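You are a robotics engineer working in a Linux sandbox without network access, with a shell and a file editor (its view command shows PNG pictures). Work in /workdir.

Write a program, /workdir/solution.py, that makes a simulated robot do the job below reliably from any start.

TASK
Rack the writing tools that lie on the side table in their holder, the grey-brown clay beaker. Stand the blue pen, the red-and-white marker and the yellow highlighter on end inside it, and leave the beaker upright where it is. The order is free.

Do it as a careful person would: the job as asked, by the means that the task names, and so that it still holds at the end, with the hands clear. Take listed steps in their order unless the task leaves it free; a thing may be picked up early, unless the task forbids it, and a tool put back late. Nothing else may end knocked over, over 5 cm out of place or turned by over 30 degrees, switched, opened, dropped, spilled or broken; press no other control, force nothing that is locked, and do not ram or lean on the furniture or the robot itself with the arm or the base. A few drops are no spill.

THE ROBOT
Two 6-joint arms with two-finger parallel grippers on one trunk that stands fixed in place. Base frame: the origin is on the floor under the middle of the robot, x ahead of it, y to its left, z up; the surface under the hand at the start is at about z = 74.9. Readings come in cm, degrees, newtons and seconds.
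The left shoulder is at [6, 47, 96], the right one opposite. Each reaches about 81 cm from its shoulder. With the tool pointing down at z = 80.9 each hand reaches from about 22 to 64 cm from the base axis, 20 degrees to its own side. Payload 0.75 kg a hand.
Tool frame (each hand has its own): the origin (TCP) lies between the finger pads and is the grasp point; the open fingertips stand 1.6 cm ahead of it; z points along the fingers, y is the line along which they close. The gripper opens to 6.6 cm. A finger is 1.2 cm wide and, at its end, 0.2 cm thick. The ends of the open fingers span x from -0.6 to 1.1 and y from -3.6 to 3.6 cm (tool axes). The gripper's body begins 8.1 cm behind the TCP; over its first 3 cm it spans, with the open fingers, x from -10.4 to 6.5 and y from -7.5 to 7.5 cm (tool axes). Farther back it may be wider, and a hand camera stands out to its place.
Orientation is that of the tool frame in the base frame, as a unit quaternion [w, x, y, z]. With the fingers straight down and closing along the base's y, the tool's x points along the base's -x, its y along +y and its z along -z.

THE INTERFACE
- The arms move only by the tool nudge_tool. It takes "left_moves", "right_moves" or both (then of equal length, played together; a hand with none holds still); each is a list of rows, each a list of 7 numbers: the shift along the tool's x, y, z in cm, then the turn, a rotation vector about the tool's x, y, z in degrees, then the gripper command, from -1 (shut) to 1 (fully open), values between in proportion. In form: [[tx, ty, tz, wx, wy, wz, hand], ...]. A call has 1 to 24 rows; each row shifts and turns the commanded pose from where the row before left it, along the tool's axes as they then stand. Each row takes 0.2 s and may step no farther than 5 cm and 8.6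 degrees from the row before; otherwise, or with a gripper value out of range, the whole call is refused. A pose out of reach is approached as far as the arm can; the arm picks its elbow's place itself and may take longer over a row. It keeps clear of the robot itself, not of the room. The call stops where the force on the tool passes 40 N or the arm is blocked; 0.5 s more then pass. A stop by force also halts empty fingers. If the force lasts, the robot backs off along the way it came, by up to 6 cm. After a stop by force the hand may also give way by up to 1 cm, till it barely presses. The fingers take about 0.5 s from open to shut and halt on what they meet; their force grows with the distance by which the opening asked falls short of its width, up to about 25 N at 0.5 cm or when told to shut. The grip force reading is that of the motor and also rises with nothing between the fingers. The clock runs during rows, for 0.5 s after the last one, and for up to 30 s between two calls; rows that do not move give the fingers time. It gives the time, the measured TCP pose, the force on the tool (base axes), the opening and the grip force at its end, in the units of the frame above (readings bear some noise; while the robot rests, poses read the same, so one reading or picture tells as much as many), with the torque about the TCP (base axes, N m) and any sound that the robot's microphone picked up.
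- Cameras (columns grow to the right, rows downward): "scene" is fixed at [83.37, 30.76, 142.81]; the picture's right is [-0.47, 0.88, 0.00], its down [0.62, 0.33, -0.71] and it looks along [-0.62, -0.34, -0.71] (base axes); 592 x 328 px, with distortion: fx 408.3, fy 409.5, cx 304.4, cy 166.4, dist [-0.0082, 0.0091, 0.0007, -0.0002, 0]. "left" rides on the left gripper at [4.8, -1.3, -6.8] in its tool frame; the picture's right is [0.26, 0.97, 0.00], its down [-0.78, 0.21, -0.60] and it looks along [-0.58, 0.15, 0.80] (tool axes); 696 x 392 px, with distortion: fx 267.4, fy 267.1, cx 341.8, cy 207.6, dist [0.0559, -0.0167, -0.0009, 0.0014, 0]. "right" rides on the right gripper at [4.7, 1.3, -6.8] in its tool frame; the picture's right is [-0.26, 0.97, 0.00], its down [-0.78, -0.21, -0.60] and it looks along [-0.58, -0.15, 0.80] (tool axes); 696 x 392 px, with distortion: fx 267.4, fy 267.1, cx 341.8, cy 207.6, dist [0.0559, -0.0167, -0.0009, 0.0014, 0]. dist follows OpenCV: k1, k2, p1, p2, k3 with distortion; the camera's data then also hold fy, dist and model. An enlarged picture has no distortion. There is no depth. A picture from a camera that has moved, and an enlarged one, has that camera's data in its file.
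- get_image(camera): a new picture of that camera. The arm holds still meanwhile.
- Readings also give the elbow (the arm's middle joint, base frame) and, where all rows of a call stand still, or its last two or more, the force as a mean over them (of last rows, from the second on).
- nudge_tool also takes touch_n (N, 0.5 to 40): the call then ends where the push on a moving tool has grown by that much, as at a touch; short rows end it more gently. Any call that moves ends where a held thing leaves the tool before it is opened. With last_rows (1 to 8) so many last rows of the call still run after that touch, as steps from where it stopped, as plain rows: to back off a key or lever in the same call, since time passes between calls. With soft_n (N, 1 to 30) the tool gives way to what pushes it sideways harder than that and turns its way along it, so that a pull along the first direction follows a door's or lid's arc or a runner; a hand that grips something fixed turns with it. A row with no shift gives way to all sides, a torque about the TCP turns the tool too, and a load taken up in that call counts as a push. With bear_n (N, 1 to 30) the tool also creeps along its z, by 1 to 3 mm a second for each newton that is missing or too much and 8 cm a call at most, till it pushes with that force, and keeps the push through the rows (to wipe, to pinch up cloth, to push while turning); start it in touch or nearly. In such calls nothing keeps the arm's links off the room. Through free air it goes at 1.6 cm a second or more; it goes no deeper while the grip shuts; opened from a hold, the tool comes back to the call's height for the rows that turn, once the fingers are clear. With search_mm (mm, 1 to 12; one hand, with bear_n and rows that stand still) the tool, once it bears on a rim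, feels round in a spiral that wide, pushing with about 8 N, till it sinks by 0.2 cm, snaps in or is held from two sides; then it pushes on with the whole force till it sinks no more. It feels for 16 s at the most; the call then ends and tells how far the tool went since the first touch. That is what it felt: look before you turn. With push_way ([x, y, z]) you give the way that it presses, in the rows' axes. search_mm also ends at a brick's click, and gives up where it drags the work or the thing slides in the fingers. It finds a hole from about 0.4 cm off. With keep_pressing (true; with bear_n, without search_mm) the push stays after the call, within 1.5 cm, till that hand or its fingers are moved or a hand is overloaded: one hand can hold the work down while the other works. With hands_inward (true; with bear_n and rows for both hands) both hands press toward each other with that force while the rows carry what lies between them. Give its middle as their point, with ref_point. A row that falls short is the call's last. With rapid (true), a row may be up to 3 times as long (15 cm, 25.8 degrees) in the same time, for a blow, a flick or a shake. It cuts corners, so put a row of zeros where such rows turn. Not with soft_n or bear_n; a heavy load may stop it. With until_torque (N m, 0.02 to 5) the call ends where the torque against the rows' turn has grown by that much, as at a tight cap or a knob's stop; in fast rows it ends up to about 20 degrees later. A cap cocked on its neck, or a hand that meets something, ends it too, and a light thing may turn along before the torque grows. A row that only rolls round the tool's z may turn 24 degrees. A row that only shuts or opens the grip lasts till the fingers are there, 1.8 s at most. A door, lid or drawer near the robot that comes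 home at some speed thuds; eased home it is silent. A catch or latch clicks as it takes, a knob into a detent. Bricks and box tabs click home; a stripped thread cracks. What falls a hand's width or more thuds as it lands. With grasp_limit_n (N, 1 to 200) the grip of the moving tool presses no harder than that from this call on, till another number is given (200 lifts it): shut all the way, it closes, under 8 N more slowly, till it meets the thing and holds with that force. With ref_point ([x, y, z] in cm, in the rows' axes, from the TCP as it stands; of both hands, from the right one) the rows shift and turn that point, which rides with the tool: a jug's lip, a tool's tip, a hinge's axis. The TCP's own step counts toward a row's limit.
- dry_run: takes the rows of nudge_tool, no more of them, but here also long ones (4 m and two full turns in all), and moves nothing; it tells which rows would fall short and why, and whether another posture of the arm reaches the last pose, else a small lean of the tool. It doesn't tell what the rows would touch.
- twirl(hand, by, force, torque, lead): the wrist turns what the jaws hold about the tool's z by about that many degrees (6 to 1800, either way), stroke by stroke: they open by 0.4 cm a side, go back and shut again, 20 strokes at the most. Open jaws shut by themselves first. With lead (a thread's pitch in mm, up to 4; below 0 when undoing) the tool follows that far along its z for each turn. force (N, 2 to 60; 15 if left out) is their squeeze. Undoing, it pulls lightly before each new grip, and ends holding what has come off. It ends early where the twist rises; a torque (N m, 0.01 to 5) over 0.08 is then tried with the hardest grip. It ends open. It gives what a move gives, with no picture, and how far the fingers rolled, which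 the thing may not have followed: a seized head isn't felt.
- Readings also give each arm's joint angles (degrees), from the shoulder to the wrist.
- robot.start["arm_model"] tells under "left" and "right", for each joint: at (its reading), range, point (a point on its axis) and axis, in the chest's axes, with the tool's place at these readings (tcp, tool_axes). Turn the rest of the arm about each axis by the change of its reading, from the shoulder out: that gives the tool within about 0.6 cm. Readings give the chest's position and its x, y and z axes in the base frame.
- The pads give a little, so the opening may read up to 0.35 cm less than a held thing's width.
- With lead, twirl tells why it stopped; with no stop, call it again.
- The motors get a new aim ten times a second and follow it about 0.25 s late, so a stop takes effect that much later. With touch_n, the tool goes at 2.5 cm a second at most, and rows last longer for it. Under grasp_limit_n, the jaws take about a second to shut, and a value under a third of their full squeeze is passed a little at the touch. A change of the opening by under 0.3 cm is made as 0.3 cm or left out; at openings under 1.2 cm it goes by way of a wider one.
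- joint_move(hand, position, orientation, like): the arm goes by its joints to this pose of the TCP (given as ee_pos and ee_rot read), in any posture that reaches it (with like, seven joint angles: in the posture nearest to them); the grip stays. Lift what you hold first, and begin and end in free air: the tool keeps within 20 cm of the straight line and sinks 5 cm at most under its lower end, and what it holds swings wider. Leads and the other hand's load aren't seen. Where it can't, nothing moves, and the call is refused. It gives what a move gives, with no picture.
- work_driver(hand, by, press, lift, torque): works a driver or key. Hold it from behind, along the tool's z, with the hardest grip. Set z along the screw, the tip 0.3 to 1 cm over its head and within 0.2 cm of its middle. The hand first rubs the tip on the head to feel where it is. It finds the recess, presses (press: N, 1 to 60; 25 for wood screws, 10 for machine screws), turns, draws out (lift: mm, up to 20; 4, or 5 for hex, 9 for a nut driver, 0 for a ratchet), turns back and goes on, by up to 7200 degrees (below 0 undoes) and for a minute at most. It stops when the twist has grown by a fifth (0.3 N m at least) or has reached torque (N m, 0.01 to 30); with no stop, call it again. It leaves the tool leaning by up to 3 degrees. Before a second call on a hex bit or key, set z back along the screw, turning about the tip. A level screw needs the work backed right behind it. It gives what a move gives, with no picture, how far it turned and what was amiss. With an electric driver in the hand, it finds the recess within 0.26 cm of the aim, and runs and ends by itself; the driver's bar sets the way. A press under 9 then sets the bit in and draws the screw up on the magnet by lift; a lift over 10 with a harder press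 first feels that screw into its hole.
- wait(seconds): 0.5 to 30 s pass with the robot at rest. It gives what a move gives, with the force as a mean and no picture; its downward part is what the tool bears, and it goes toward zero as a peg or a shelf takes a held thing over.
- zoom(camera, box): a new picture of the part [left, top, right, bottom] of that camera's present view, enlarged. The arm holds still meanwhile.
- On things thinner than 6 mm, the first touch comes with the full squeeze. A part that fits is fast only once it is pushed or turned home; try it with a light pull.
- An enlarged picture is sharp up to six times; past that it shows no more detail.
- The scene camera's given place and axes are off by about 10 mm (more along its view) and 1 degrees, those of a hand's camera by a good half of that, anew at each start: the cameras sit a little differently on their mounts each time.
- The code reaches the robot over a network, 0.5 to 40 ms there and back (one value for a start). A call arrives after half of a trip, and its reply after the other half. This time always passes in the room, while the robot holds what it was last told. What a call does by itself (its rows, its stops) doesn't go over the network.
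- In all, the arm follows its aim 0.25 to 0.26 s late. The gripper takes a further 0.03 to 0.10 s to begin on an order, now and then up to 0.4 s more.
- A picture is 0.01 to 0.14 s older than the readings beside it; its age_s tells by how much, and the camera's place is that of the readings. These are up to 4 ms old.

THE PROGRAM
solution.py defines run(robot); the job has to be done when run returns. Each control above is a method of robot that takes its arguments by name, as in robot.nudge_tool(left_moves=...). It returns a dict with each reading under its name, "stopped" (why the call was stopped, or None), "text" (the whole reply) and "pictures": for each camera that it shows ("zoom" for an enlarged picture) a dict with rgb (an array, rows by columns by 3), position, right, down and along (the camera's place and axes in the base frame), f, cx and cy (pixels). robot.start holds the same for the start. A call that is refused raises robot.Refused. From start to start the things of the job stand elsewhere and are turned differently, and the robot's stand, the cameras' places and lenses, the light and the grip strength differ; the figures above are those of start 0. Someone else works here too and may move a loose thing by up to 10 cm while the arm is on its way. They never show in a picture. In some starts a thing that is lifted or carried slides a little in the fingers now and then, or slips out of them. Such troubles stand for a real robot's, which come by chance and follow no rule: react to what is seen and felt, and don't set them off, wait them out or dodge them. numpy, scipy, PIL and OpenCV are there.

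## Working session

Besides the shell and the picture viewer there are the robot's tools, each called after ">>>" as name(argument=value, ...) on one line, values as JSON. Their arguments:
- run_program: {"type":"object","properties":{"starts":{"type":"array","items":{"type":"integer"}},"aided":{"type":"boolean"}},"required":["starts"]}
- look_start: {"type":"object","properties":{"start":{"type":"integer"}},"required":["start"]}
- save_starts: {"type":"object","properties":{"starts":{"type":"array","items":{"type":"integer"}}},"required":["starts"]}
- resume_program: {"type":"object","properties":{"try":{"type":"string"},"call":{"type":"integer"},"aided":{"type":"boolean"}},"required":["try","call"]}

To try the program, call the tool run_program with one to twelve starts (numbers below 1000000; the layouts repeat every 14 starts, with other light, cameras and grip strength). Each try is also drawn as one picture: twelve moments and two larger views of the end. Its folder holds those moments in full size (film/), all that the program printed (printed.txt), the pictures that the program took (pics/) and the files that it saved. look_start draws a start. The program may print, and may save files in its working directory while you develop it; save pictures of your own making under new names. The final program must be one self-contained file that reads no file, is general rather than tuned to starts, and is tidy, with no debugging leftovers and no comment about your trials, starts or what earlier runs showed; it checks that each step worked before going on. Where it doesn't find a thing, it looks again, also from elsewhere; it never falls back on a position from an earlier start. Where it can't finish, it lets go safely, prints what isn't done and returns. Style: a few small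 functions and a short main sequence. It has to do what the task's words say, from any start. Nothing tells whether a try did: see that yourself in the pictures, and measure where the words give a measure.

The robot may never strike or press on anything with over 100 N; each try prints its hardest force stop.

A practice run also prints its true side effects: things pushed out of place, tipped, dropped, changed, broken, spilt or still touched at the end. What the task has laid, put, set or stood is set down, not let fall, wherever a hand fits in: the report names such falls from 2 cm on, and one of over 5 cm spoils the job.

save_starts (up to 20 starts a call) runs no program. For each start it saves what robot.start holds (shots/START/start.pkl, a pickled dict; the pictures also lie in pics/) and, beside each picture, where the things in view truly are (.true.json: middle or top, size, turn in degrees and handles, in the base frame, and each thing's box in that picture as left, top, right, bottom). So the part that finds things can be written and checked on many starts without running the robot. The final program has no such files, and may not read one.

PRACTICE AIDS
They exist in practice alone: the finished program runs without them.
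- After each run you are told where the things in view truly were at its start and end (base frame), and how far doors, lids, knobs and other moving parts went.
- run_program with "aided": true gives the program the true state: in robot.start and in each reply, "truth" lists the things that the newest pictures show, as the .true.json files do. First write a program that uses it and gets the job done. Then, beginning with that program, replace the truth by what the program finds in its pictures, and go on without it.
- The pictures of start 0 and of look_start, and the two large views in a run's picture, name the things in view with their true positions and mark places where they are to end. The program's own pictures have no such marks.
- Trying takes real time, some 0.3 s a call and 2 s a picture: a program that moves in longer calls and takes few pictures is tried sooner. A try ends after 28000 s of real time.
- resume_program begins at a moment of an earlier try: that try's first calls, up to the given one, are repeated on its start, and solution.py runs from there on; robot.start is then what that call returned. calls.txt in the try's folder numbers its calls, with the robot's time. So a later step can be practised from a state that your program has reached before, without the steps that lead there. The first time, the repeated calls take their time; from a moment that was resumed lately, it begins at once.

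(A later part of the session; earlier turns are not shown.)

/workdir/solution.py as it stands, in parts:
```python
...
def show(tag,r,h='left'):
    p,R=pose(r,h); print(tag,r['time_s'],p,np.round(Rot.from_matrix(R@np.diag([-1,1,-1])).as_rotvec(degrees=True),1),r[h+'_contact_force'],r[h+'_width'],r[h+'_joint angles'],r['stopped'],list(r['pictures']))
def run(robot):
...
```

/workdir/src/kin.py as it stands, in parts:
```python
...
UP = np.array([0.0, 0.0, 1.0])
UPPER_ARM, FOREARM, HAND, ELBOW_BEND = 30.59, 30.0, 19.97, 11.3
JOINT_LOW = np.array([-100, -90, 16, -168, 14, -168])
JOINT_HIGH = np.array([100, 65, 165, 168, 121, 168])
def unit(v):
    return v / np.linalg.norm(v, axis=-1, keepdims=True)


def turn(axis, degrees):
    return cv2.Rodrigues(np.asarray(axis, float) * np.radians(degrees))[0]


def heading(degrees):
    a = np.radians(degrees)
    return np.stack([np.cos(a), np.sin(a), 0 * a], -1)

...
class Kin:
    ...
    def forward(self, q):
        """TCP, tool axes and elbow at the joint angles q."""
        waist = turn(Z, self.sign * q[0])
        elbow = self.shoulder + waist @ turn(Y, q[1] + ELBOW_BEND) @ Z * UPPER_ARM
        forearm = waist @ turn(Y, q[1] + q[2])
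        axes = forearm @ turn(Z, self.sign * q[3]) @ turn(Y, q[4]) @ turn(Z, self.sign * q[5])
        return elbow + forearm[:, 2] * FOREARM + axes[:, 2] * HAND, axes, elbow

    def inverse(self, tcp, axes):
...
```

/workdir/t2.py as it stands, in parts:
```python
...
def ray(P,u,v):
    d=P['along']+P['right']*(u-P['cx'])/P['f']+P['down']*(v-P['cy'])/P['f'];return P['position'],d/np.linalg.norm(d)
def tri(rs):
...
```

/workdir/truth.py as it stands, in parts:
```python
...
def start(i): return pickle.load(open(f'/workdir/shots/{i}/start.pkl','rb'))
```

View /workdir/pics/a.png

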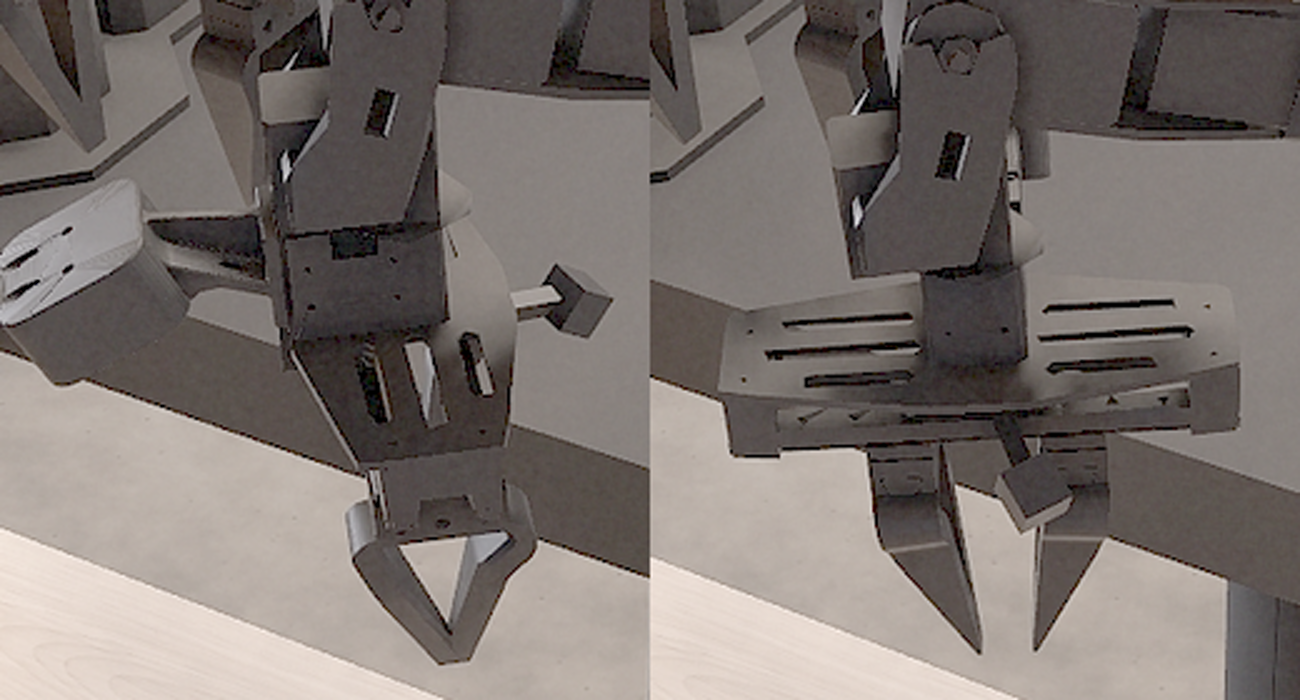

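```bash
cd /workdir; cat > src/aided.py <<'E'

import pickle
HAND_BALLS = np.array(
    [(x, y, -9.8, 1.9) for x in (-1.3, 1.3) for y in (-6, -3, 0, 3, 6)]
    + [(-8, 0, -10.8, 3), (-4, 0, -12.5, 2), (5.2, 0, -7.4, 1.9), (0, 0, -13.5, 3), (0, 0, -17, 3), (0, 0, -20, 3.3)])
FINGER_BALLS = np.array([(0, 0.2, 0.7, 0.8), (0, 0.4, -0.8, 1.3), (0, 0.6, -2.6, 1.9),
                         (1.5, 1.5, -5, 1.6), (-1.5, 1.5, -5, 1.6), (0, 1.5, -7, 2.2)])
SPEC={'pen':(14.2,.5),'marker pen':(13.5,.9),'highlighter':(12.2,.85)}
LOG=[]
class Arm(Kin):
    def __init__(self,robot,side):
        super().__init__(side); self.robot=robot; self.read(robot.start)
        self.aim=self.tcp.copy(); self.aim_axes=np.diag([-1.,1,-1]); self.grip=1; self.load=np.zeros((0,4))
    def read(self,r):
        s=self.side; self.r=r
        self.tcp=np.array(r[s+'_ee_pos']); self.axes=Rotation.from_quat(np.roll(r[s+'_ee_rot'],-1)).as_matrix()
        self.q=np.delete(r[s+'_joint angles'],2); self.width=r[s+'_width']; self.force=r[s+'_contact_force']
    def show(self,tag):
        print(f'{tag:10s} t={self.r["time_s"]} aim',self.aim.round(1),'err',(self.tcp-self.aim).round(2),Rotation.from_matrix(self.axes@self.aim_axes.T).as_rotvec(degrees=True).round(1),'q',self.q.round(),'F',self.force,'w',self.width,self.r['stopped'] or '')
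    def balls(self,q,width=4):
        tcp,axes,elbow=self.forward(q)
        f=FINGER_BALLS+[0,width/2,0,0]
        b=np.vstack([f,f*[1,-1,1,1],HAND_BALLS,self.load])
        fore=np.linspace(elbow,tcp-HAND*axes[:,2],8)
        return np.vstack([tcp+b[:,:3]@axes.T,fore]),np.r_[b[:,3],[3]*8]
    def follow(self,poses,**kw):
        rows=[]
        for p,R in poses:
            d=p-self.aim; w=Rotation.from_matrix(self.aim_axes.T@R).as_rotvec(degrees=True)
            n=int(max(np.linalg.norm(d)/3,np.linalg.norm(w)/8))+1
            for _ in range(n):
                rows.append([*(self.aim_axes.T@d/n),*(w/n),self.grip])
                self.aim=self.aim+d/n; self.aim_axes=self.aim_axes@turn(w/n,1)
        for i in range(0,len(rows),24):
            self.read(self.robot.nudge_tool(**{self.side+'_moves':np.array(rows[i:i+24]).tolist()},**kw))
            if self.r['stopped']: print('STOP',self.r['text']); raise RuntimeError
    def move(self,p,R=None,**kw): self.follow([(p,self.aim_axes if R is None else R)],**kw)
    def open(self,w,**kw): self.grip=w/3.3-1; self.move(self.aim,**kw)
    def travel(self,goal,W):
        q0=self.inverse(self.aim,self.aim_axes)
        if q0 is None:q0=self.q
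        need=min(2.5,gap(self,q0,W)-.3,gap(self,goal,W)-.3)
        rng=np.random.default_rng(0)
        for spread in np.linspace(0,50,400):
            via=np.clip((q0+goal)/2+spread*rng.normal(size=6),JOINT_LOW,JOINT_HIGH)
            path=np.vstack([np.linspace(a,b,int(np.abs(a-b).max()/4)+2)[1:] for a,b in((q0,via),(via,goal))])
            if all(gap(self,q,W)>need for q in path): break
        else: raise RuntimeError('no path')
        self.follow([self.forward(q)[:2] for q in path]); print('  travel',round(spread),len(path),'qerr',(self.q-goal).round(1))
def cyl(P,c,r,top):
    a=np.linalg.norm(P[:,:2]-c[:2],axis=1)-r; b=P[:,2]-top
    return np.hypot(np.maximum(a,0),np.maximum(b,0))+np.minimum(np.maximum(a,b),0)
def gap(arm,q,W,table=True,width=4):
    P,r=arm.balls(q,width)
    d=[cyl(P,W['beaker'],3.7,84.4),cyl(P,W['bottle'],3.4,93)-1,cyl(P,W['bottle'],1.8,102)-1,np.maximum(P[:,0]-17,P[:,2]-84)]
    if table:d.append(P[:,2]-77)
    for a,b,rad in W['caps']:
        t=np.clip((P-a)@(b-a)/((b-a)@(b-a)),0,1); d.append(np.linalg.norm(P-a-t[:,None]*(b-a),axis=1)-rad)
    return (np.min(d,0)-r).min()
def plan_place(arm,tip,d,foot,up,W):
    best=(-99,None)
    y=unit(np.cross(d,np.cross(Y,d))); H=np.c_[d,y,np.cross(d,y)]
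    for az in range(0,360,10):
        y=unit(np.cross(up,heading(az))); R=np.c_[-up,y,np.cross(-up,y)]@H.T
        ps=[foot+up*h-R@tip for h in(0,14)]
        qs=[arm.inverse(p,R) for p in ps]
        if any(q is None for q in qs):continue
        g=[gap(arm,q,W) for q in qs]
        P,r=arm.balls(qs[0]); gb=(cyl(P,W['bottle'],3.4,102)-r).min()
        s=min(min(g),1)*2+min(gb,6)*.5+min(min(q[4] for q in qs),40)/15+min(min(q[2] for q in qs),50)/20-max(abs(q[3]) for q in qs)/100
        if s>best[0]:best=(s,R,ps,qs,g)
    return best
def plan_pick(arms,name,c,ax,W):
    L,rad=SPEC[name]; best=(-99,)
    for arm,th in itertools.product(arms,(28,18,8)):
        d=turn(Y,-th)@X
        pl=plan_place(arm,Z*.9+d*(L-2),d,np.r_[W['beaker'][:2],76.2],UP,W)
        for e,ph in itertools.product((1,-1),(0,10,-10,20,-20)):
            a=ax*e; R=turn(a,ph)@np.c_[a,np.cross(-UP,a),-UP]@turn(Y,th)
            g=c-a*(L/2-(2.8 if name=='pen' else 1.8)); p=g-R[:,2]*(1.6+(.6*np.sin(np.radians(th))-rad)/-R[2,2])
            qs=[arm.inverse(p+UP*h,R) for h in(-1,5)]
            if any(q is None for q in qs):continue
            gg=gap(arm,arm.inverse(p,R),W,False)
            s=pl[0]*.5+min(gg,2.5)*2-abs(ph)/8+th/20+min(qs[0][2],50)/20
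            if s>best[0]:best=(s,arm,p,R,a,th,ph,gg)
    return best
def snap(robot,arms,tag,cams):
    T={}
    for c in cams:
        r=robot.get_image(camera=c) if isinstance(c,str) else robot.zoom(camera=c[0],box=c[1])
        T.update({t['name']:t for t in r['truth']})
        LOG.append(dict(tag=tag,cam=c,pic=list(r['pictures'].values())[0],truth=r['truth'],arms={a.side:(a.tcp,a.axes,a.q,a.width) for a in arms}))
    return T
def zoombox(P,c,size):
    v=c-P['position'];z=v@P['along'];u=P['cx']+P['f']*v@P['right']/z;w=P['cy']+P['f']*v@P['down']/z;h=P['f']*size/z
    H,Wd=P['rgb'].shape[:2]
    return [int(np.clip(u-h,0,Wd-30)),int(np.clip(w-h,0,H-30)),int(np.clip(u+h,30,Wd)),int(np.clip(w+h,30,H))]
def park(arm,W):
    p=np.array([30,-30.*arm.sign,108]); v=W['beaker']-p; az=np.degrees(np.arctan2(v[1],v[0]))+arm.sign*15
    R=turn(Z,az)@turn(Y,150)
    arm.travel(arm.inverse(p,R),W)
def run(robot):
    try: work(robot)
    finally: pickle.dump(LOG,open('log.pkl','wb'))
def work(robot):
    arms=[Arm(robot,s) for s in('left','right')]
    T={t['name']:t for t in robot.start['truth']}
    def world(): return dict(beaker=np.array(T['clay beaker']['centre']),bottle=np.array(T.get('glass water bottle',T.get('lid',{'centre':[69.5,-12.2,0]}))['centre']),caps=caps())
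    def caps():
        o=[]
        for n,(L,rad) in SPEC.items():
            t=T.get(n)
            if t and 78<t['centre'][2]<84 and n in done:
                c=np.array(t['centre']);h=heading(t['yaw']); h=h*np.sign(h@(c-T['clay beaker']['centre']))
                el=np.radians(min(t['tilt'],180-t['tilt'],65)); a=h*np.cos(el)+UP*np.sin(el); o.append((c-a*L/2,c+a*L/2,rad))
        return o
    done=[]
    for a in arms: park(a,world()); a.show('park')
    T.update(snap(robot,arms,'park',['scene','left','right']))
    for name in('highlighter','marker pen','pen'):
        L,rad=SPEC[name]
        W=world(); c=np.array(T[name]['centre'])
        s,arm,p,R,a,th,ph,gg=plan_pick(arms,name,c,heading(T[name]['yaw']),W)
        other=arms[1-arms.index(arm)]
        print('==',name,arm.side,th,ph,round(gg,1),T[name])
        arm.grip=4/3.3-1
        arm.travel(arm.inverse(p+5*UP,R),W); arm.show('hover')
        T.update(snap(robot,arms,'hover '+name,[arm.side]))
        for h in(2,1,.5,0,-.5,-1,-1.5):
            arm.move(p+h*UP); arm.show(f'down{h}')
            if h in(2,-1.5):T.update(snap(robot,arms,f'down{h} '+name,[arm.side]))
        arm.move(np.r_[p[:2],arm.tcp[2]]); arm.show('relieve')
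        arm.open(0); arm.show('shut')
        T.update(snap(robot,arms,'shut '+name,[arm.side])); print(T[name])
        tip=arm.axes.T@(c+a*L/2-arm.tcp); d=R.T@a; tip[1]=0
        def inhand(): print('   in hand',(arm.axes.T@(T[name]['centre']-arm.tcp)).round(2),'expected',(tip-d*L/2).round(2),'world err',(T[name]['centre']-arm.tcp-arm.axes@(tip-d*L/2)).round(2),{k:T[name][k] for k in('yaw','tilt','foot_top_z')})
        inhand()
        arm.move(p+5*UP); arm.show('lift')
        T.update(snap(robot,arms,'lift '+name,[arm.side])); inhand()
        foot=np.r_[W['beaker'][:2],76.2]
        if W['caps']:
            cand=[foot+heading(az)*rr for az in range(0,360,15) for rr in(.6,1.2,2.4-rad)]
            def sc(f):
                return min(np.linalg.norm(np.linspace(a_,b_,30)[:,:2]-f[:2],axis=1).min()-r_ for a_,b_,r_ in W['caps'])
            foot=max(cand,key=sc); print('free',sc(foot)-rad)
        s,R2,ps,qs,g=plan_place(arm,tip,d,foot,UP,W)
        print('place',np.round(g,1),np.round(qs))
        arm.load=np.c_[np.linspace(tip,tip-d*L,8),[rad]*8]
        arm.travel(qs[1],W); arm.show('above'); arm.load=np.zeros((0,4))
        T.update(snap(robot,arms,'above '+name,[other.side])); P=LOG[-1]['pic']
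        zs=[(other.side,zoombox(P,W['beaker']+UP*8,16)),('scene',zoombox(robot.start['pictures']['scene'],W['beaker']+UP*8,13))]
        T.update(snap(robot,arms,'above '+name,[arm.side]+zs)); inhand()
        e=T[name]['centre']-arm.tcp-arm.axes@(tip-d*L/2)
        for h in(11,7,3,0):
            arm.move(ps[0]-e+UP*h); arm.show(f'in{h}')
        T.update(snap(robot,arms,'in '+name,zs)); inhand()
        arm.open(rad*2+1.2); arm.show('open')
        arm.move(arm.aim-R2[:,2]*5+UP*3); arm.show('back')
        arm.grip=1; park(arm,W)
        T.update(snap(robot,arms,'after '+name,['scene',arm.side]+zs)); print(T[name],T['clay beaker']); done.append(name)
E
cat src/kin.py src/aided.py > solution.py
```

```text
(no output)
```

>>> run_program(starts=[0], aided=true)

```text
start 0: the program ran to its end; ended at 125 s after 116 calls; force stops 0; side effects: clay beaker tipped; clay beaker was pushed out of place; picture: runs/003_start0/film.png
truly, at the start (base frame, cm): pen middle [40.5, -8.5, 75.4], turned -173.0 degrees; clay beaker middle [54.2, 8.2, 79.6], turned 111.0 degrees; marker pen middle [36.6, 3.2, 75.8], turned -66.0 degrees; highlighter middle [40.4, 16.3, 75.7], turned 11.0 degrees; lid middle [60.9, -13.2, 101.2], turned -20.0 degrees; glass water bottle middle [60.9, -13.2, 88.3], turned -20.0 degrees
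truly, at the end (base frame, cm): pen middle [64.6, -7.4, 75.4], turned -13.0 degrees; clay beaker middle [62.0, 6.9, 78.2], turned 79.0 degrees; marker pen middle [62.0, -8.9, 75.9], turned -8.0 degrees; highlighter middle [65.6, 6.3, 76.1], turned 172.0 degrees; lid middle [60.9, -13.2, 101.2], turned -20.0 degrees; glass water bottle middle [60.9, -13.2, 88.3], turned -20.0 degrees
 0.5 -0.5 -0.4] q [ 70.  63.  48. -31.  57. -87.] F [10.1, -27.9, 0.2] w 3.85 
shut       t=101.5 aim [35.6 -8.9 76.5] err [-0.15  0.16 -0.19] [ 0.6 -0.  -0.3] q [ 70.  63.  48. -30.  57. -87.] F [3.6, -6.7, 1.3] w 0.78 
{'name': 'pen', 'centre': [40.5, -8.8, 75.4], 'size': [14.2, 1.2, 1.0], 'yaw': -175.0, 'tilt': 1, 'foot_top_z': [74.8, 76.0]}
   in hand [3.97 0.49 3.24] expected [4.02 0.   3.22] world err [ 0.02 -0.49  0.04] {'yaw': -175.0, 'tilt': 1, 'foot_top_z': [74.8, 76.0]}
lift       t=102.5 aim [35.6 -8.9 81.6] err [-0.36  0.7  -2.43] [ 2.4  0.8 -0.2] q [ 70.  60.  48. -29.  62. -90.] F [7.6, -20.0, -8.5] w 0.78 
   in hand [3.99 0.58 3.23] expected [4.02 0.   3.22] world err [ 0.05 -0.58  0.05] {'yaw': -175.0, 'tilt': 1, 'foot_top_z': [77.6, 78.8]}
place [ 2.8 12.6] [[ 47.  52.  61. -74.  42.  95.]
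 [ 47.  43.  51. -56.  51.  70.]]
  travel 2 41 qerr [ 0.2  2.5 -0.6  0.9  0.6 -1. ]
above      t=111.9 aim [ 61.    6.9 102.4] err [-0.04 -0.29 -2.7 ] [ 1.9  2.  -0.1] q [ 47.  46.  50. -56.  51.  69.] F [20.5, -23.8, -0.6] w 0.78 
   in hand [ 3.92 -0.48  3.3 ] expected [4.02 0.   3.22] world err [ 0.12 -0.48  0.03] {'yaw': -82.0, 'tilt': 89, 'foot_top_z': [87.4, 101.7]}
in11       t=112.9 aim [60.9  7.4 99.3] err [-0.08 -0.28 -2.37] [1.7 2.  0.1] q [ 47.  46.  56. -59.  48.  76.] F [17.7, -21.5, -1.0] w 0.78 
in7        t=113.8 aim [60.9  7.4 95.3] err [-0.15  0.05 -0.35] [0.5 1.  0.2] q [ 47.  46.  60. -64.  45.  83.] F [7.8, -10.2, 1.5] w 0.78 
in3        t=114.7 aim [60.9  7.4 91.3] err [ 0.07 -0.04  2.34] [-0.6 -1.3 -0.1] q [ 47.  46.  62. -71.  43.  90.] F [1.9, -4.2, 10.3] w 0.78 
in0        t=115.6 aim [60.9  7.4 88.3] err [ 0.5  -0.27  5.21] [-1.1 -3.8 -0.6] q [ 47.  47.  63. -76.  42.  95.] F [1.3, -1.9, 22.3] w 0.81 
   in hand [ 4.19 -0.51  2.75] expected [4.02 0.   3.22] world err [-0.51 -0.5   0.05] {'yaw': -64.0, 'tilt': 88, 'foot_top_z': [81.5, 95.8]}
open       t=116.6 aim [60.9  7.4 88.3] err [-0.06  0.16  0.58] [ 0.4 -0.1  0.2] q [ 47.  50.  64. -74.  42.  96.] F [2.5, -2.9, 3.6] w 2.21 
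back       t=117.7 aim [56.5  7.4 93.7] err [ 0.25  0.09 -2.22] [ 1.7  1.5 -0. ] q [ 50.  43.  72. -72.  45.  95.] F [14.9, -15.6, -5.7] w 2.21 
  travel 0 32 qerr [-0.5  1.  -1.4  0.2  0.8 -0.6]
{'name': 'pen', 'centre': [64.6, -7.4, 75.4], 'size': [14.2, 1.2, 1.0], 'yaw': -13.0, 'tilt': 0, 'foot_top_z': [74.9, 75.9]} {'name': 'clay beaker', 'centre': [62.0, 6.9, 78.2], 'size': [7.4, 7.2, 9.5], 'yaw': 79.0, 'tilt': 87, 'foot_top_z': [73.1, 83.3]}
```

```bash
cd /workdir; head -62 runs/003_start0/printed.txt | sed "s/'size': \[[^]]*\], //g" | cut -c1-200
```

```text
  travel 0 22 qerr [ 0.1  1.  -1.  -0.4  1.2  0.5]
park       t=5.2 aim [ 30.  30. 108.] err [ 0.09 -0.04 -0.01] [0.6 1.1 0. ] q [ 25. -28. 118.  17.  67. -35.] F [10.8, -5.1, 7.1] w 6.6 
  travel 0 28 qerr [ 0.1  0.8 -1.  -0.3  1.4  0.5]
park       t=11.8 aim [ 30. -30. 108.] err [-0.08  0.04  0.09] [-0.5  1.1  0.2] q [ 20. -25. 116.  25.  73. -57.] F [9.4, 3.9, 5.9] w 6.6 
== highlighter left 28 0 3.8 {'name': 'highlighter', 'centre': [40.4, 16.3, 75.7], 'yaw': 11.0, 'tilt': 0, 'foot_top_z': [74.9, 76.6]}
  travel 0 16 qerr [-0.  -0.6  0.2  0.5  1.1  0. ]
hover      t=16.9 aim [35.7 15.4 81.5] err [-0.15  0.4   0.37] [0.4 0.2 0.9] q [ 58.  25. 111. -41.  43. -80.] F [-5.9, 10.3, 5.5] w 4.0 
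down2      t=17.8 aim [35.7 15.4 78.5] err [0.05 0.05 0.54] [ 0.1 -0.1  0.4] q [ 58.  29. 110. -44.  39. -76.] F [-1.6, -0.6, 5.6] w 4.0 
down1      t=18.5 aim [35.7 15.4 77.5] err [ 0.09 -0.    0.6 ] [-0.  -0.2  0. ] q [ 58.  30. 110. -46.  38. -74.] F [-1.0, -3.0, 5.5] w 4.0 
down0.5    t=19.2 aim [35.7 15.4 77. ] err [0.04 0.06 0.52] [0.3 0.  0.1] q [ 58.  31. 110. -46.  38. -73.] F [-2.8, 3.2, 6.0] w 4.0 
down0      t=20.0 aim [35.7 15.4 76.5] err [0.06 0.07 0.57] [0.3 0.  0.1] q [ 58.  32. 110. -47.  37. -73.] F [-2.9, 2.6, 7.6] w 4.0 
down-0.5   t=20.7 aim [35.7 15.4 76. ] err [0.08 0.05 0.75] [-0.  -0.2  0. ] q [ 58.  32. 110. -48.  37. -72.] F [-1.4, -1.2, 6.0] w 4.0 
down-1     t=21.4 aim [35.7 15.4 75.5] err [0.05 0.09 0.77] [ 0.2 -0.1  0.3] q [ 58.  33. 110. -48.  36. -71.] F [-3.1, 4.3, 9.7] w 3.95 
down-1.5   t=22.1 aim [35.7 15.4 75. ] err [0.08 0.03 1.26] [ 0.1 -0.5  0.4] q [ 58.  33. 110. -49.  36. -70.] F [-10.1, 10.4, 19.7] w 3.82 
relieve    t=22.9 aim [35.7 15.4 76.3] err [0.08 0.12 0.03] [ 0.2  0.  -0.1] q [ 58.  33. 110. -48.  36. -71.] F [-0.3, 0.7, 0.4] w 4.03 
shut       t=23.8 aim [35.7 15.4 76.3] err [0.05 0.12 0.02] [ 0.4  0.  -0.1] q [ 58.  33. 110. -48.  36. -72.] F [3.8, -7.2, 0.3] w 1.48 
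{'name': 'highlighter', 'centre': [40.6, 15.5, 75.7], 'yaw': 7.0, 'tilt': 3, 'foot_top_z': [74.8, 76.6]}
   in hand [3.88 0.92 2.76] expected [3.83 0.   2.75] world err [ 0.22 -0.89  0.  ] {'yaw': 7.0, 'tilt': 3, 'foot_top_z': [74.8, 76.6]}
lift       t=24.7 aim [35.7 15.4 81.5] err [-0.19  0.41 -0.86] [ 1.2  0.6 -0.2] q [ 58.  26. 110. -41.  42. -80.] F [5.0, -6.6, -9.2] w 1.48 
   in hand [3.96 0.92 2.71] expected [3.83 0.   2.75] world err [ 0.26 -0.89  0.08] {'yaw': 7.0, 'tilt': 4, 'foot_top_z': [79.2, 81.1]}
place [ 1.4 14.1] [[ 55.  53.  62. -69.  66. 107.]
 [ 55.  43.  53. -63.  74.  89.]]
  travel 0 44 qerr [ 0.2 -0.1 -0.1  0.7 -0.1 -1. ]
above      t=34.6 aim [ 53.6   8.  101. ] err [-0.26 -0.19 -0.05] [ 0.2  0.7 -0.6] q [ 56.  43.  53. -62.  74.  88.] F [-14.0, 20.8, -2.4] w 1.48 
   in hand [ 3.88 -0.27  2.56] expected [3.83 0.   2.75] world err [-0.09 -0.31  0.05] {'yaw': 81.0, 'tilt': 91, 'foot_top_z': [90.1, 102.4]}
in11       t=35.6 aim [53.7  8.3 97.9] err [-0.19 -0.19  0.56] [-0.4  0.4 -0. ] q [ 55.  44.  57. -63.  72.  93.] F [-0.2, -3.5, 5.4] w 1.48 
in7        t=36.5 aim [53.7  8.3 93.9] err [-0.25 -0.01  0.58] [-0.3  0.4  0.1] q [ 55.  46.  61. -65.  70.  98.] F [0.7, -2.6, 4.3] w 1.48 
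in3        t=37.4 aim [53.7  8.3 89.9] err [-0.12 -0.09  0.45] [-0.3  0.3  0. ] q [ 55.  49.  62. -67.  67. 104.] F [1.5, -4.3, 4.7] w 1.48 
in0        t=38.4 aim [53.7  8.3 86.9] err [-0.15  0.02  0.54] [-0.2  0.4  0.2] q [ 55.  52.  63. -68.  66. 107.] F [0.9, -3.6, 5.0] w 1.48 
   in hand [ 4.04 -0.45  2.54] expected [3.83 0.   2.75] world err [-0.11 -0.52 -0.08] {'yaw': 74.0, 'tilt': 91, 'foot_top_z': [76.6, 88.9]}
open       t=39.1 aim [53.7  8.3 86.9] err [-0.15  0.01  0.42] [-0.2  0.4  0.1] q [ 55.  52.  63. -69.  66. 107.] F [-1.7, 2.4, 4.7] w 2.89 
back       t=40.2 aim [49.5  6.8 92.3] err [-0.02  0.05 -2.06] [1.6 1.1 0. ] q [ 60.  48.  65. -66.  71. 105.] F [13.1, -20.5, -7.1] w 2.89 
  travel 0 36 qerr [ 0.5  0.7 -0.7 -0.7  0.7  1. ]
{'name': 'highlighter', 'centre': [54.0, 8.2, 81.7], 'yaw': 11.0, 'tilt': 90, 'foot_top_z': [75.6, 87.8]} {'name': 'clay beaker', 'centre': [54.2, 8.2, 79.6], 'yaw': 111.0, 'tilt': 0, 'foot_top_z': [7
== marker pen left 18 0 8.4 {'name': 'marker pen', 'centre': [36.6, 3.2, 75.8], 'yaw': -66.0, 'tilt': 0, 'foot_top_z': [74.9, 76.7]}
  travel 0 50 qerr [-0.2 -1.2  0.6 -0.1  0.7 -0.2]
hover      t=60.4 aim [34.5  8.  81.6] err [-0.16  0.47  0.55] [ 0.3  0.1 -0.1] q [ 52.  26. 103.   8.  34. 160.] F [-4.5, 7.0, 4.9] w 3.98 
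down2      t=61.1 aim [34.5  8.  78.6] err [0.09 0.08 0.84] [-0.1 -0.2  0.1] q [ 52.  30. 103.   9.  30. 159.] F [2.4, -2.0, 6.1] w 3.98 
down1      t=61.9 aim [34.5  8.  77.6] err [0.1  0.07 0.81] [-0.3 -0.2  0.1] q [ 52.  32. 103.   9.  28. 159.] F [2.7, -2.9, 7.0] w 3.98 
down0.5    t=62.6 aim [34.5  8.  77.1] err [0.09 0.1  0.74] [-0.1 -0.1  0.2] q [ 52.  32. 103.   9.  27. 158.] F [1.6, -0.5, 5.7] w 3.98 
down0      t=63.3 aim [34.5  8.  76.6] err [0.09 0.09 0.81] [-0.2 -0.1  0.2] q [ 52.  33. 103.  10.  27. 158.] F [2.3, -1.4, 5.1] w 3.98 
down-0.5   t=64.0 aim [34.5  8.  76.1] err [0.05 0.1  0.8 ] [-0.1 -0.   0.1] q [ 52.  34. 103.  10.  26. 158.] F [0.0, -0.4, 5.7] w 3.98 
down-1     t=64.7 aim [34.5  8.  75.6] err [0.05 0.09 0.91] [-0.1 -0.  -0. ] q [ 52.  34. 103.  10.  26. 158.] F [-3.3, 5.5, 11.5] w 3.98 
down-1.5   t=65.5 aim [34.5  8.  75.1] err [0.08 0.06 1.4 ] [-0.2 -0.3 -0.6] q [ 52.  34. 103.  10.  25. 157.] F [-6.5, 10.8, 21.3] w 3.98 
relieve    t=66.2 aim [34.5  8.  76.5] err [0.05 0.09 0.  ] [-0.1  0.1  0.1] q [ 52.  34. 103.  10.  26. 158.] F [4.6, -5.8, 0.4] w 3.98 
shut       t=67.1 aim [34.5  8.  76.5] err [-0.4  -0.08 -0.03] [ 0.1  0.1 -0.4] q [ 53.  34. 103.  10.  26. 158.] F [3.1, -7.5, 1.6] w 1.59 
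{'name': 'marker pen', 'centre': [35.4, 2.6, 75.8], 'yaw': -71.0, 'tilt': 3, 'foot_top_z': [74.8, 76.7]}
   in hand [4.9  0.91 2.29] expected [4.84 0.   2.26] world err [-0.8  -0.43 -0.02] {'yaw': -71.0, 'tilt': 3, 'foot_top_z': [74.8, 76.7]}
lift       t=68.1 aim [34.5  8.  81.6] err [-0.62  0.73 -1.47] [ 1.8  1.1 -0.5] q [ 52.  29. 103.   8.  33. 160.] F [-1.7, 1.7, -9.1] w 1.56 
   in hand [4.86 0.84 2.27] expected [4.84 0.   2.26] world err [-0.76 -0.35 -0.  ] {'yaw': -71.0, 'tilt': 3, 'foot_top_z': [78.2, 80.4]}
free -0.21510942206103767
place [ 0.1 11. ] [[  52.   42.   89. -111.   42.  132.]
 [  52.   28.   84.  -88.   39.  103.]]
  travel 6 25 qerr [-0.2 -0.  -0.9  1.6 -0.2 -1.3]
above      t=74.2 aim [ 53.9   6.9 102.2] err [ 0.15 -0.04  0.43] [-0.5  0.3  0.1] q [ 51.  28.  84. -87.  39. 102.] F [-0.2, 2.1, 4.0] w 1.56 
   in hand [ 4.49 -0.4   1.98] expected [4.84 0.   2.26] world err [-0.22 -0.36  0.42] {'yaw': 79.0, 'tilt': 90, 'foot_top_z': [91.0, 104.6]}
in11       t=75.2 aim [54.2  7.2 98.8] err [-0.08 -0.21  0.73] [-0.2  0.2  0.1] q [ 51.  30.  86. -93.  39. 110.] F [1.3, -2.6, 4.6] w 1.56 
in7        t=76.1 aim [54.2  7.2 94.8] err [ 0.06 -0.15  1.46] [-0.4 -0.7 -0.2] q [  51.   33.   88. -101.   40.  119.] F [0.9, -2.3, 2.6] w 1.59 
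in3        t=77.1 aim [54.2  7.2 90.8] err [ 0.1  -0.16  0.98] [-0.4 -0.2 -0. ] q [  51.   38.   89. -107.   41.  127.] F [2.2, -1.5, 5.1] w 1.59 
in0        t=78.0 aim [54.2  7.2 87.8] err [ 0.14 -0.21  1.12] [-0.5 -0.2 -0.1] q [  51.   41.   89. -111.   42.  132.] F [1.3, -1.2, 7.3] w 1.59 
   in hand [ 0.7  -0.94  4.88] expected [4.84 0.   2.26] world err [ 3.54 -1.56  3.15] {'yaw': -12.0, 'tilt': 158, 'foot_top_z': [83.4, 90.1]}
open       t=78.9 aim [54.2  7.2 87.8] err [ 0.07 -0.14  0.67] [-0.1  0.1 -0.2] q [  51.   42.   89. -111.   42.  132.] F [1.9, -1.4, 4.6] w 2.96 
```

View /workdir/runs/003_start0/film.png

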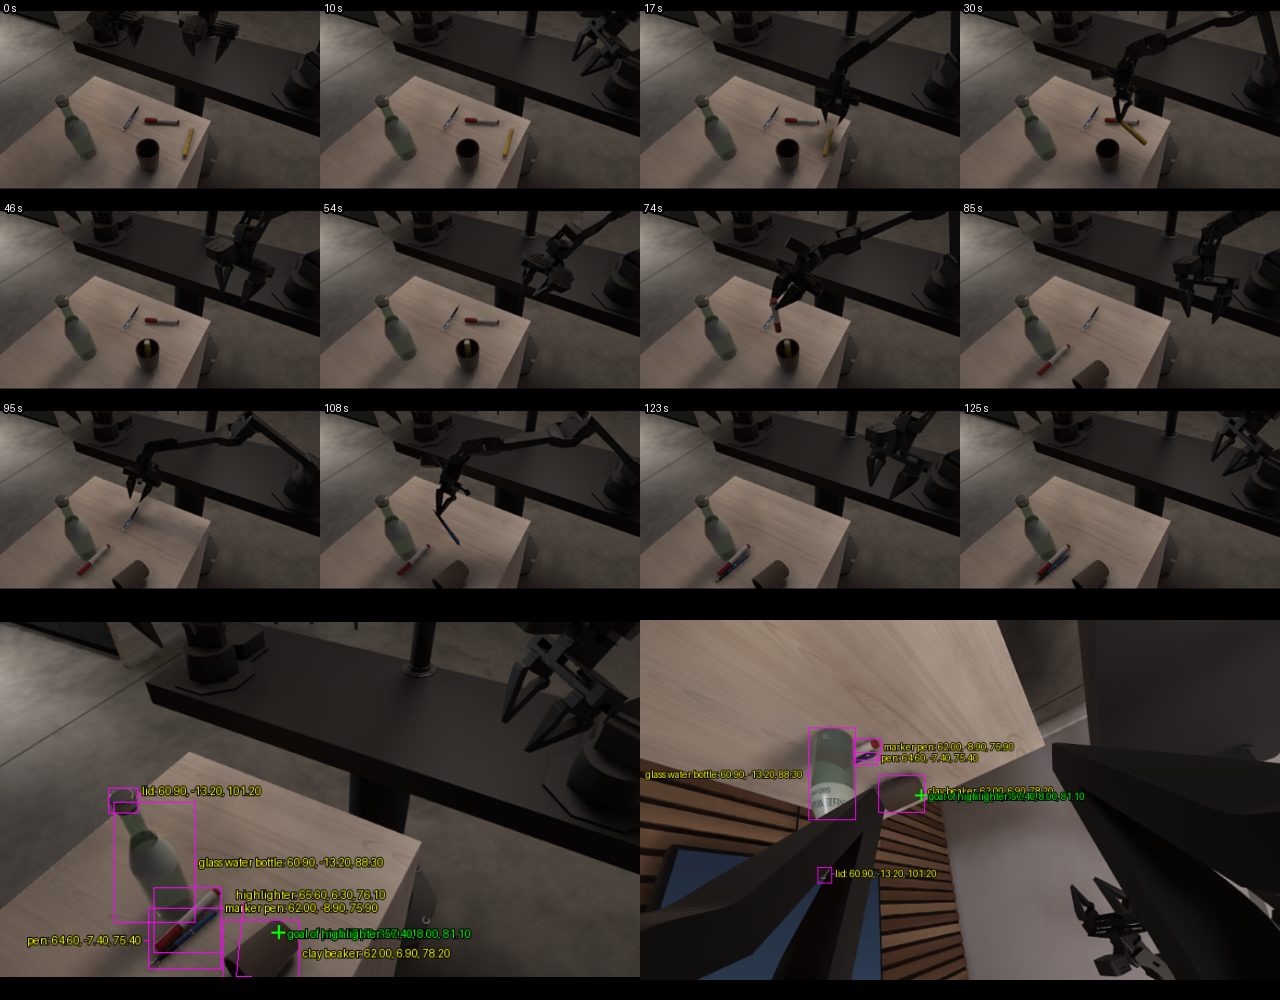

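```bash
cd /workdir; cat > lm.py <<'E'
import sys,cv2,numpy as np,os,pickle,re,glob
def mont(ims,cols,out,S=1,g=.7,size=None):
    H=max(i.shape[0] for t,i in ims);W=max(i.shape[1] for t,i in ims);T=[]
    for tag,i in ims:
        i=(255*(i[...,::-1]/255.)**g).astype(np.uint8)
        if size:
            k=min(size[0]/i.shape[1],size[1]/i.shape[0]);i=cv2.resize(i,(int(i.shape[1]*k),int(i.shape[0]*k)),interpolation=cv2.INTER_AREA);W,H=size
        t=np.zeros((H,W,3),np.uint8);t[:i.shape[0],:i.shape[1]]=i
        t=cv2.resize(t,None,fx=S,fy=S,interpolation=cv2.INTER_AREA);cv2.putText(t,tag,(3,12),0,0.42,(0,255,255),1);T.append(t)
    while len(T)%cols:T.append(T[0]*0)
    cv2.imwrite(out,np.vstack([np.hstack(T[i:i+cols]) for i in range(0,len(T),cols)]))
if __name__=='__main__':
    ims=[(d.split('_')[-1]+' '+e['tag']+' '+str(e['cam'])[:7],e['pic']['rgb']) for d in sys.argv[4:] for e in pickle.load(open(d+'/log.pkl','rb')) if re.search(sys.argv[1],e['tag']+' '+str(e['cam']))]
    mont(ims,int(sys.argv[2]),'pics/a.png',float(sys.argv[3]))
E
python3 lm.py 'park [lr]|hover|down2 pen|lift|above marker pen (l|\()' 4 0.55 runs/003_start0
```

```text
(no output)
```

View /workdir/pics/a.png

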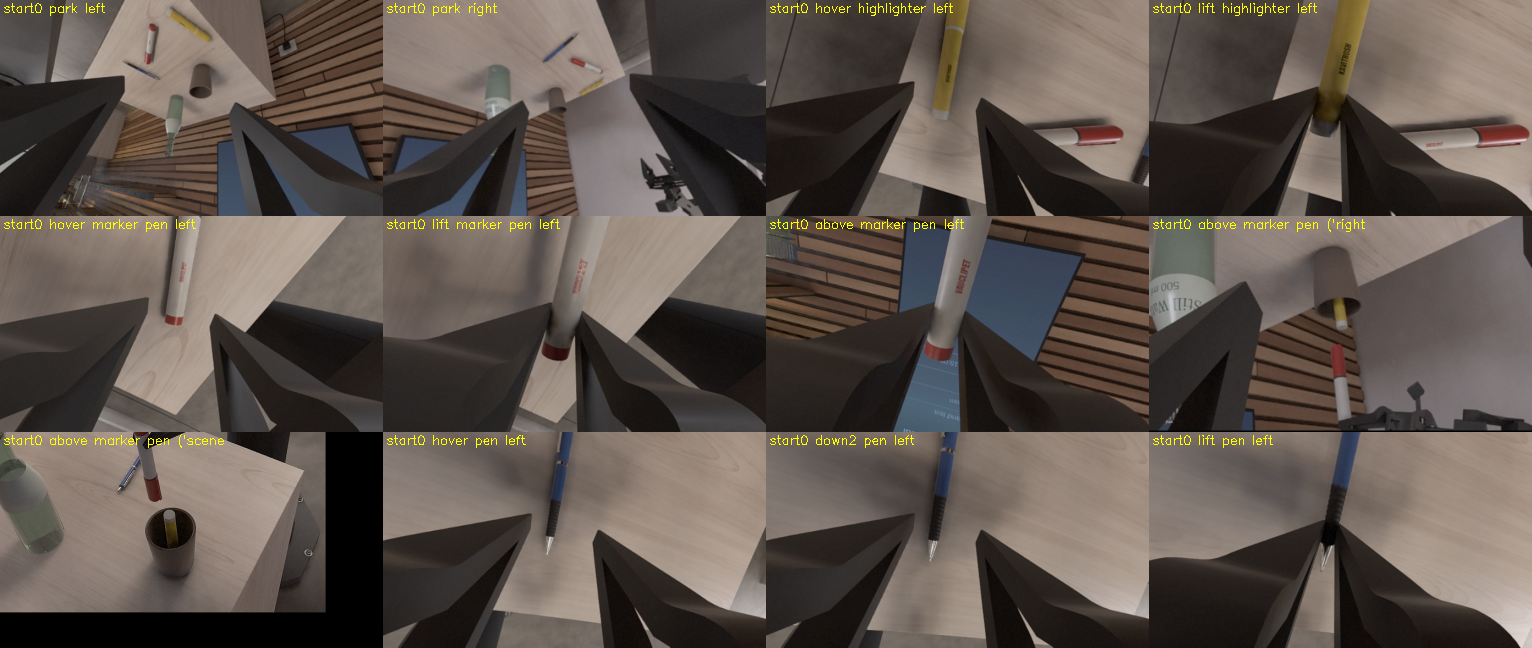

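```bash
cd /workdir; python3 - <<'E'
s=open('src/aided.py').read()
a=s.index('def park');b=s.index('def run')
s=s[:a]+'''def park(arm,W,target=None):
    t=np.r_[W['beaker'][:2],86] if target is None else np.array(target)
    for dist in range(27,60,3):
        p=np.r_[t[:2]+dist*unit(np.array([20,-40*arm.sign])-t[:2]),115]
        v=unit(t-p)
        R=Rotation.align_vectors([v,UP],[unit(np.array([-.2,0,1])),-X],weights=[np.inf,1])[0].as_matrix()
        q=arm.inverse(p,R)
        if q is not None and q[2]>40: break
    arm.travel(q,W)
'''+s[b:]
s=s.replace("for a in arms: park(a,world()); a.show('park')","for a in arms: park(a,world(),[48.,0,75]); a.show('park')")
a=s.index("        foot=np.r_[W['beaker'][:2],76.2]\n");b=s.index("        print('place'")
s=s[:a]+'''        rf={'highlighter':.7,'marker pen':1.3,'pen':1.5}[name]
        opts=[]
        for u in (range(0,360,45) if not done else [u0+140,u0-140] if len(done)==1 else [(u0+u1)/2+180]):
            foot=np.r_[W['beaker'][:2],75.9]+heading(u)*rf; up=unit(UP*8.8+heading(u)*(3.1-rad-rf))
            opts.append((plan_place(arm,tip,d,foot,up,W),u))
        (s,R2,ps,qs,g),u=max(opts,key=lambda o:o[0][0])
        if not done:u0=u
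        else:u1=u
'''+s[b:]
s=s.replace("        arm.grip=4/3.3-1\n","        arm.grip=4/3.3-1; park(other,W)\n")
s=s.replace("for h in(2,1,.5,0,-.5,-1,-1.5):","for h in(1,0,-.5,-1,-1.5):").replace("if h in(2,-1.5)","if h in(1,)")
s=s.replace("""        for h in(11,7,3,0):
            arm.move(ps[0]-e+UP*h); arm.show(f'in{h}')
""","""        for h in(13,10,5,0):
            arm.move(ps[0]-e+UP*h-((arm.tcp-arm.aim)*[1,1,h<10] if h<13 else 0)); arm.show(f'in{h}')
            if h in(10,5): T.update(snap(robot,arms,f'in{h} '+name,zs))
""")
s=s.replace("el=np.radians(min(t['tilt'],180-t['tilt'],65))","el=np.radians(80)")
s=s.replace("T.update(snap(robot,arms,'shut '+name,[arm.side])); print(T[name])","")
s=s.replace("        inhand()\n        arm.move(p+5*UP)","        arm.move(p+5*UP)")
s=s.replace("    try: work(robot)\n    finally: pickle","    import contextlib\n    try:\n        with open('out.txt','w') as f, contextlib.redirect_stdout(f): work(robot)\n    finally: pickle")
open('src/aided.py','w').write(s)
E
cat src/kin.py src/aided.py > solution.py
```

```text
(no output)
```

>>> run_program(starts=[0,1,2,3,4,5], aided=true)

```text
start 0: the program crashed; ended at 62 s after 57 calls; force stops 0; side effects: none; picture: runs/004_start0/film.png
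truly, at the start (base frame, cm): pen middle [40.5, -8.5, 75.4], turned -173.0 degrees; clay beaker middle [54.2, 8.2, 79.6], turned 111.0 degrees; marker pen middle [36.6, 3.2, 75.8], turned -66.0 degrees; highlighter middle [40.4, 16.3, 75.7], turned 11.0 degrees; lid middle [60.9, -13.2, 101.2], turned -20.0 degrees; glass water bottle middle [60.9, -13.2, 88.3], turned -20.0 degrees
truly, at the end (base frame, cm): pen middle [40.5, -8.5, 75.4], turned -173.0 degrees; clay beaker middle [54.2, 8.2, 79.6], turned 111.0 degrees; marker pen middle [36.3, 4.4, 75.9], turned -89.0 degrees; highlighter middle [56.0, 8.0, 81.7], turned 168.0 degrees; lid middle [60.9, -13.2, 101.2], turned -20.0 degrees; glass water bottle middle [60.9, -13.2, 88.3], turned -20.0 degrees
Traceback (most recent call last):
  File "solution.py", line 169, in run
    with open('out.txt','w') as f, contextlib.redirect_stdout(f): work(robot)
                                                                  ~~~~^^^^^^^
  File "solution.py", line 215, in work
    arm.travel(qs[1],W); arm.show('above'); arm.load=np.zeros((0,4))
    ~~~~~~~~~~^^^^^^^^^
  File "solution.py", line 108, in travel
    self.follow([self.forward(q)[:2] for q in path]); print('  travel',round(spread),len(path),'qerr',(self.q-goal).round(1))
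    ~~~~~~~~~~~^^^^^^^^^^^^^^^^^^^^^^^^^^^^^^^^^^^^^
  File "solution.py", line 95, in follow
    if self.r['stopped']: print('STOP',self.r['text']); raise RuntimeError
                                                        ^^^^^^^^^^^^^^^^^^
RuntimeError

start 1: the program crashed; ended at 84 s after 91 calls; force stops 0; side effects: pen is still touched; picture: runs/004_start1/film.png
truly, at the start (base frame, cm): pen middle [50.1, -12.8, 75.4], turned 18.0 degrees; clay beaker middle [54.9, 6.0, 79.6], turned 99.0 degrees; marker pen middle [33.6, -13.5, 75.8], turned -15.0 degrees; highlighter middle [42.3, 12.3, 75.7], turned 44.0 degrees; lid middle [56.1, -22.2, 101.2], turned -20.0 degrees; glass water bottle middle [56.1, -22.2, 88.3], turned -20.0 degrees
truly, at the end (base frame, cm): pen middle [49.9, -13.9, 78.6], turned 16.0 degrees; clay beaker middle [54.9, 6.0, 79.6], turned 99.0 degrees; marker pen middle [53.1, 6.9, 82.3], turned 169.0 degrees; highlighter middle [54.8, 4.2, 81.7], turned 60.0 degrees; glass water bottle middle [56.1, -22.2, 88.3], turned -20.0 degrees; lid middle [56.1, -22.2, 101.2], turned -20.0 degrees
Traceback (most recent call last):
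  File "solution.py", line 169, in run
    with open('out.txt','w') as f, contextlib.redirect_stdout(f): work(robot)
                                                                  ~~~~^^^^^^^
  File "solution.py", line 210, in work
    (s,R2,ps,qs,g),u=max(opts,key=lambda o:o[0][0])
    ^^^^^^^^^^^^^^
ValueError: not enough values to unpack (expected 5, got 2)

start 2: the program ran to its end; ended at 106 s after 114 calls; force stops 0; side effects: none; picture: runs/004_start2/film.png
truly, at the start (base frame, cm): pen middle [48.5, -18.4, 75.4], turned -74.0 degrees; clay beaker middle [49.6, 4.5, 79.6], turned 125.0 degrees; marker pen middle [40.0, -2.5, 75.8], turned -98.0 degrees; highlighter middle [62.4, 13.9, 75.7], turned -5.0 degrees; lid middle [69.5, -12.2, 101.2], turned -20.0 degrees
truly, at the end (base frame, cm): pen middle [51.3, 5.9, 82.3], turned 80.0 degrees; clay beaker middle [49.6, 4.5, 79.6], turned 125.0 degrees; marker pen middle [50.0, 6.4, 82.3], turned 80.0 degrees; highlighter middle [48.2, 3.1, 81.7], turned 53.0 degrees; lid middle [69.5, -12.2, 101.2], turned -20.0 degrees

start 3: the program crashed; ended at 104 s after 95 calls; force stops 0; side effects: pen is still touched; picture: runs/004_start3/film.png
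truly, at the start (base frame, cm): pen middle [45.5, -11.0, 75.4], turned 53.0 degrees; clay beaker middle [49.6, 18.5, 79.6], turned -64.0 degrees; marker pen middle [43.4, 4.4, 75.8], turned -47.0 degrees; highlighter middle [35.7, 17.2, 75.7], turned -35.0 degrees; lid middle [65.9, -8.5, 101.2], turned -20.0 degrees; glass water bottle middle [65.9, -8.5, 88.3], turned -20.0 degrees
truly, at the end (base frame, cm): pen middle [44.8, -11.5, 79.0], turned 52.0 degrees; clay beaker middle [49.6, 18.5, 79.6], turned -64.0 degrees; marker pen middle [49.2, 16.9, 82.3], turned 118.0 degrees; highlighter middle [48.2, 19.9, 81.7], turned -66.0 degrees; glass water bottle middle [65.9, -8.5, 88.3], turned -20.0 degrees; lid middle [65.9, -8.5, 101.2], turned -20.0 degrees
Traceback (most recent call last):
  File "solution.py", line 169, in run
    with open('out.txt','w') as f, contextlib.redirect_stdout(f): work(robot)
                                                                  ~~~~^^^^^^^
  File "solution.py", line 210, in work
    (s,R2,ps,qs,g),u=max(opts,key=lambda o:o[0][0])
    ^^^^^^^^^^^^^^
ValueError: not enough values to unpack (expected 5, got 2)

start 4: the program ran to its end; ended at 104 s after 116 calls; force stops 0; side effects: none; picture: runs/004_start4/film.png
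truly, at the start (base frame, cm): pen middle [44.4, -28.3, 75.4], turned 63.0 degrees; clay beaker middle [62.7, -1.5, 79.6], turned 69.0 degrees; marker pen middle [35.6, 1.8, 75.8], turned -16.0 degrees; highlighter middle [33.1, 12.1, 75.7], turned -152.0 degrees; lid middle [65.2, -22.2, 101.2], turned -20.0 degrees; glass water bottle middle [65.2, -22.2, 88.3], turned -20.0 degrees
truly, at the end (base frame, cm): pen middle [68.4, -1.7, 75.5], turned 75.0 degrees; clay beaker middle [62.7, -1.5, 79.6], turned 69.0 degrees; marker pen middle [63.4, 0.5, 82.3], turned 78.0 degrees; highlighter middle [64.0, -1.1, 81.5], turned -163.0 degrees; lid middle [65.2, -22.2, 101.2], turned -20.0 degrees; glass water bottle middle [65.2, -22.2, 88.3], turned -20.0 degrees

start 5: the program ran to its end; ended at 113 s after 118 calls; force stops 0; side effects: none; picture: runs/004_start5/film.png
truly, at the start (base frame, cm): pen middle [50.2, -14.1, 75.4], turned 180.0 degrees; clay beaker middle [57.7, -5.5, 79.6], turned 147.0 degrees; marker pen middle [31.2, -11.9, 75.8], turned -92.0 degrees; highlighter middle [52.1, 10.8, 75.7], turned -15.0 degrees; lid middle [65.2, -22.2, 101.2], turned -20.0 degrees; glass water bottle middle [65.2, -22.2, 88.3], turned -20.0 degrees
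truly, at the end (base frame, cm): pen middle [60.1, -4.9, 82.6], turned 33.0 degrees; clay beaker middle [57.7, -5.6, 79.6], turned 148.0 degrees; marker pen middle [56.3, -5.6, 81.9], turned 40.0 degrees; highlighter middle [52.1, 10.7, 75.7], turned -24.0 degrees; lid middle [65.2, -22.2, 101.2], turned -20.0 degrees; glass water bottle middle [65.2, -22.2, 88.3], turned -20.0 degrees
```

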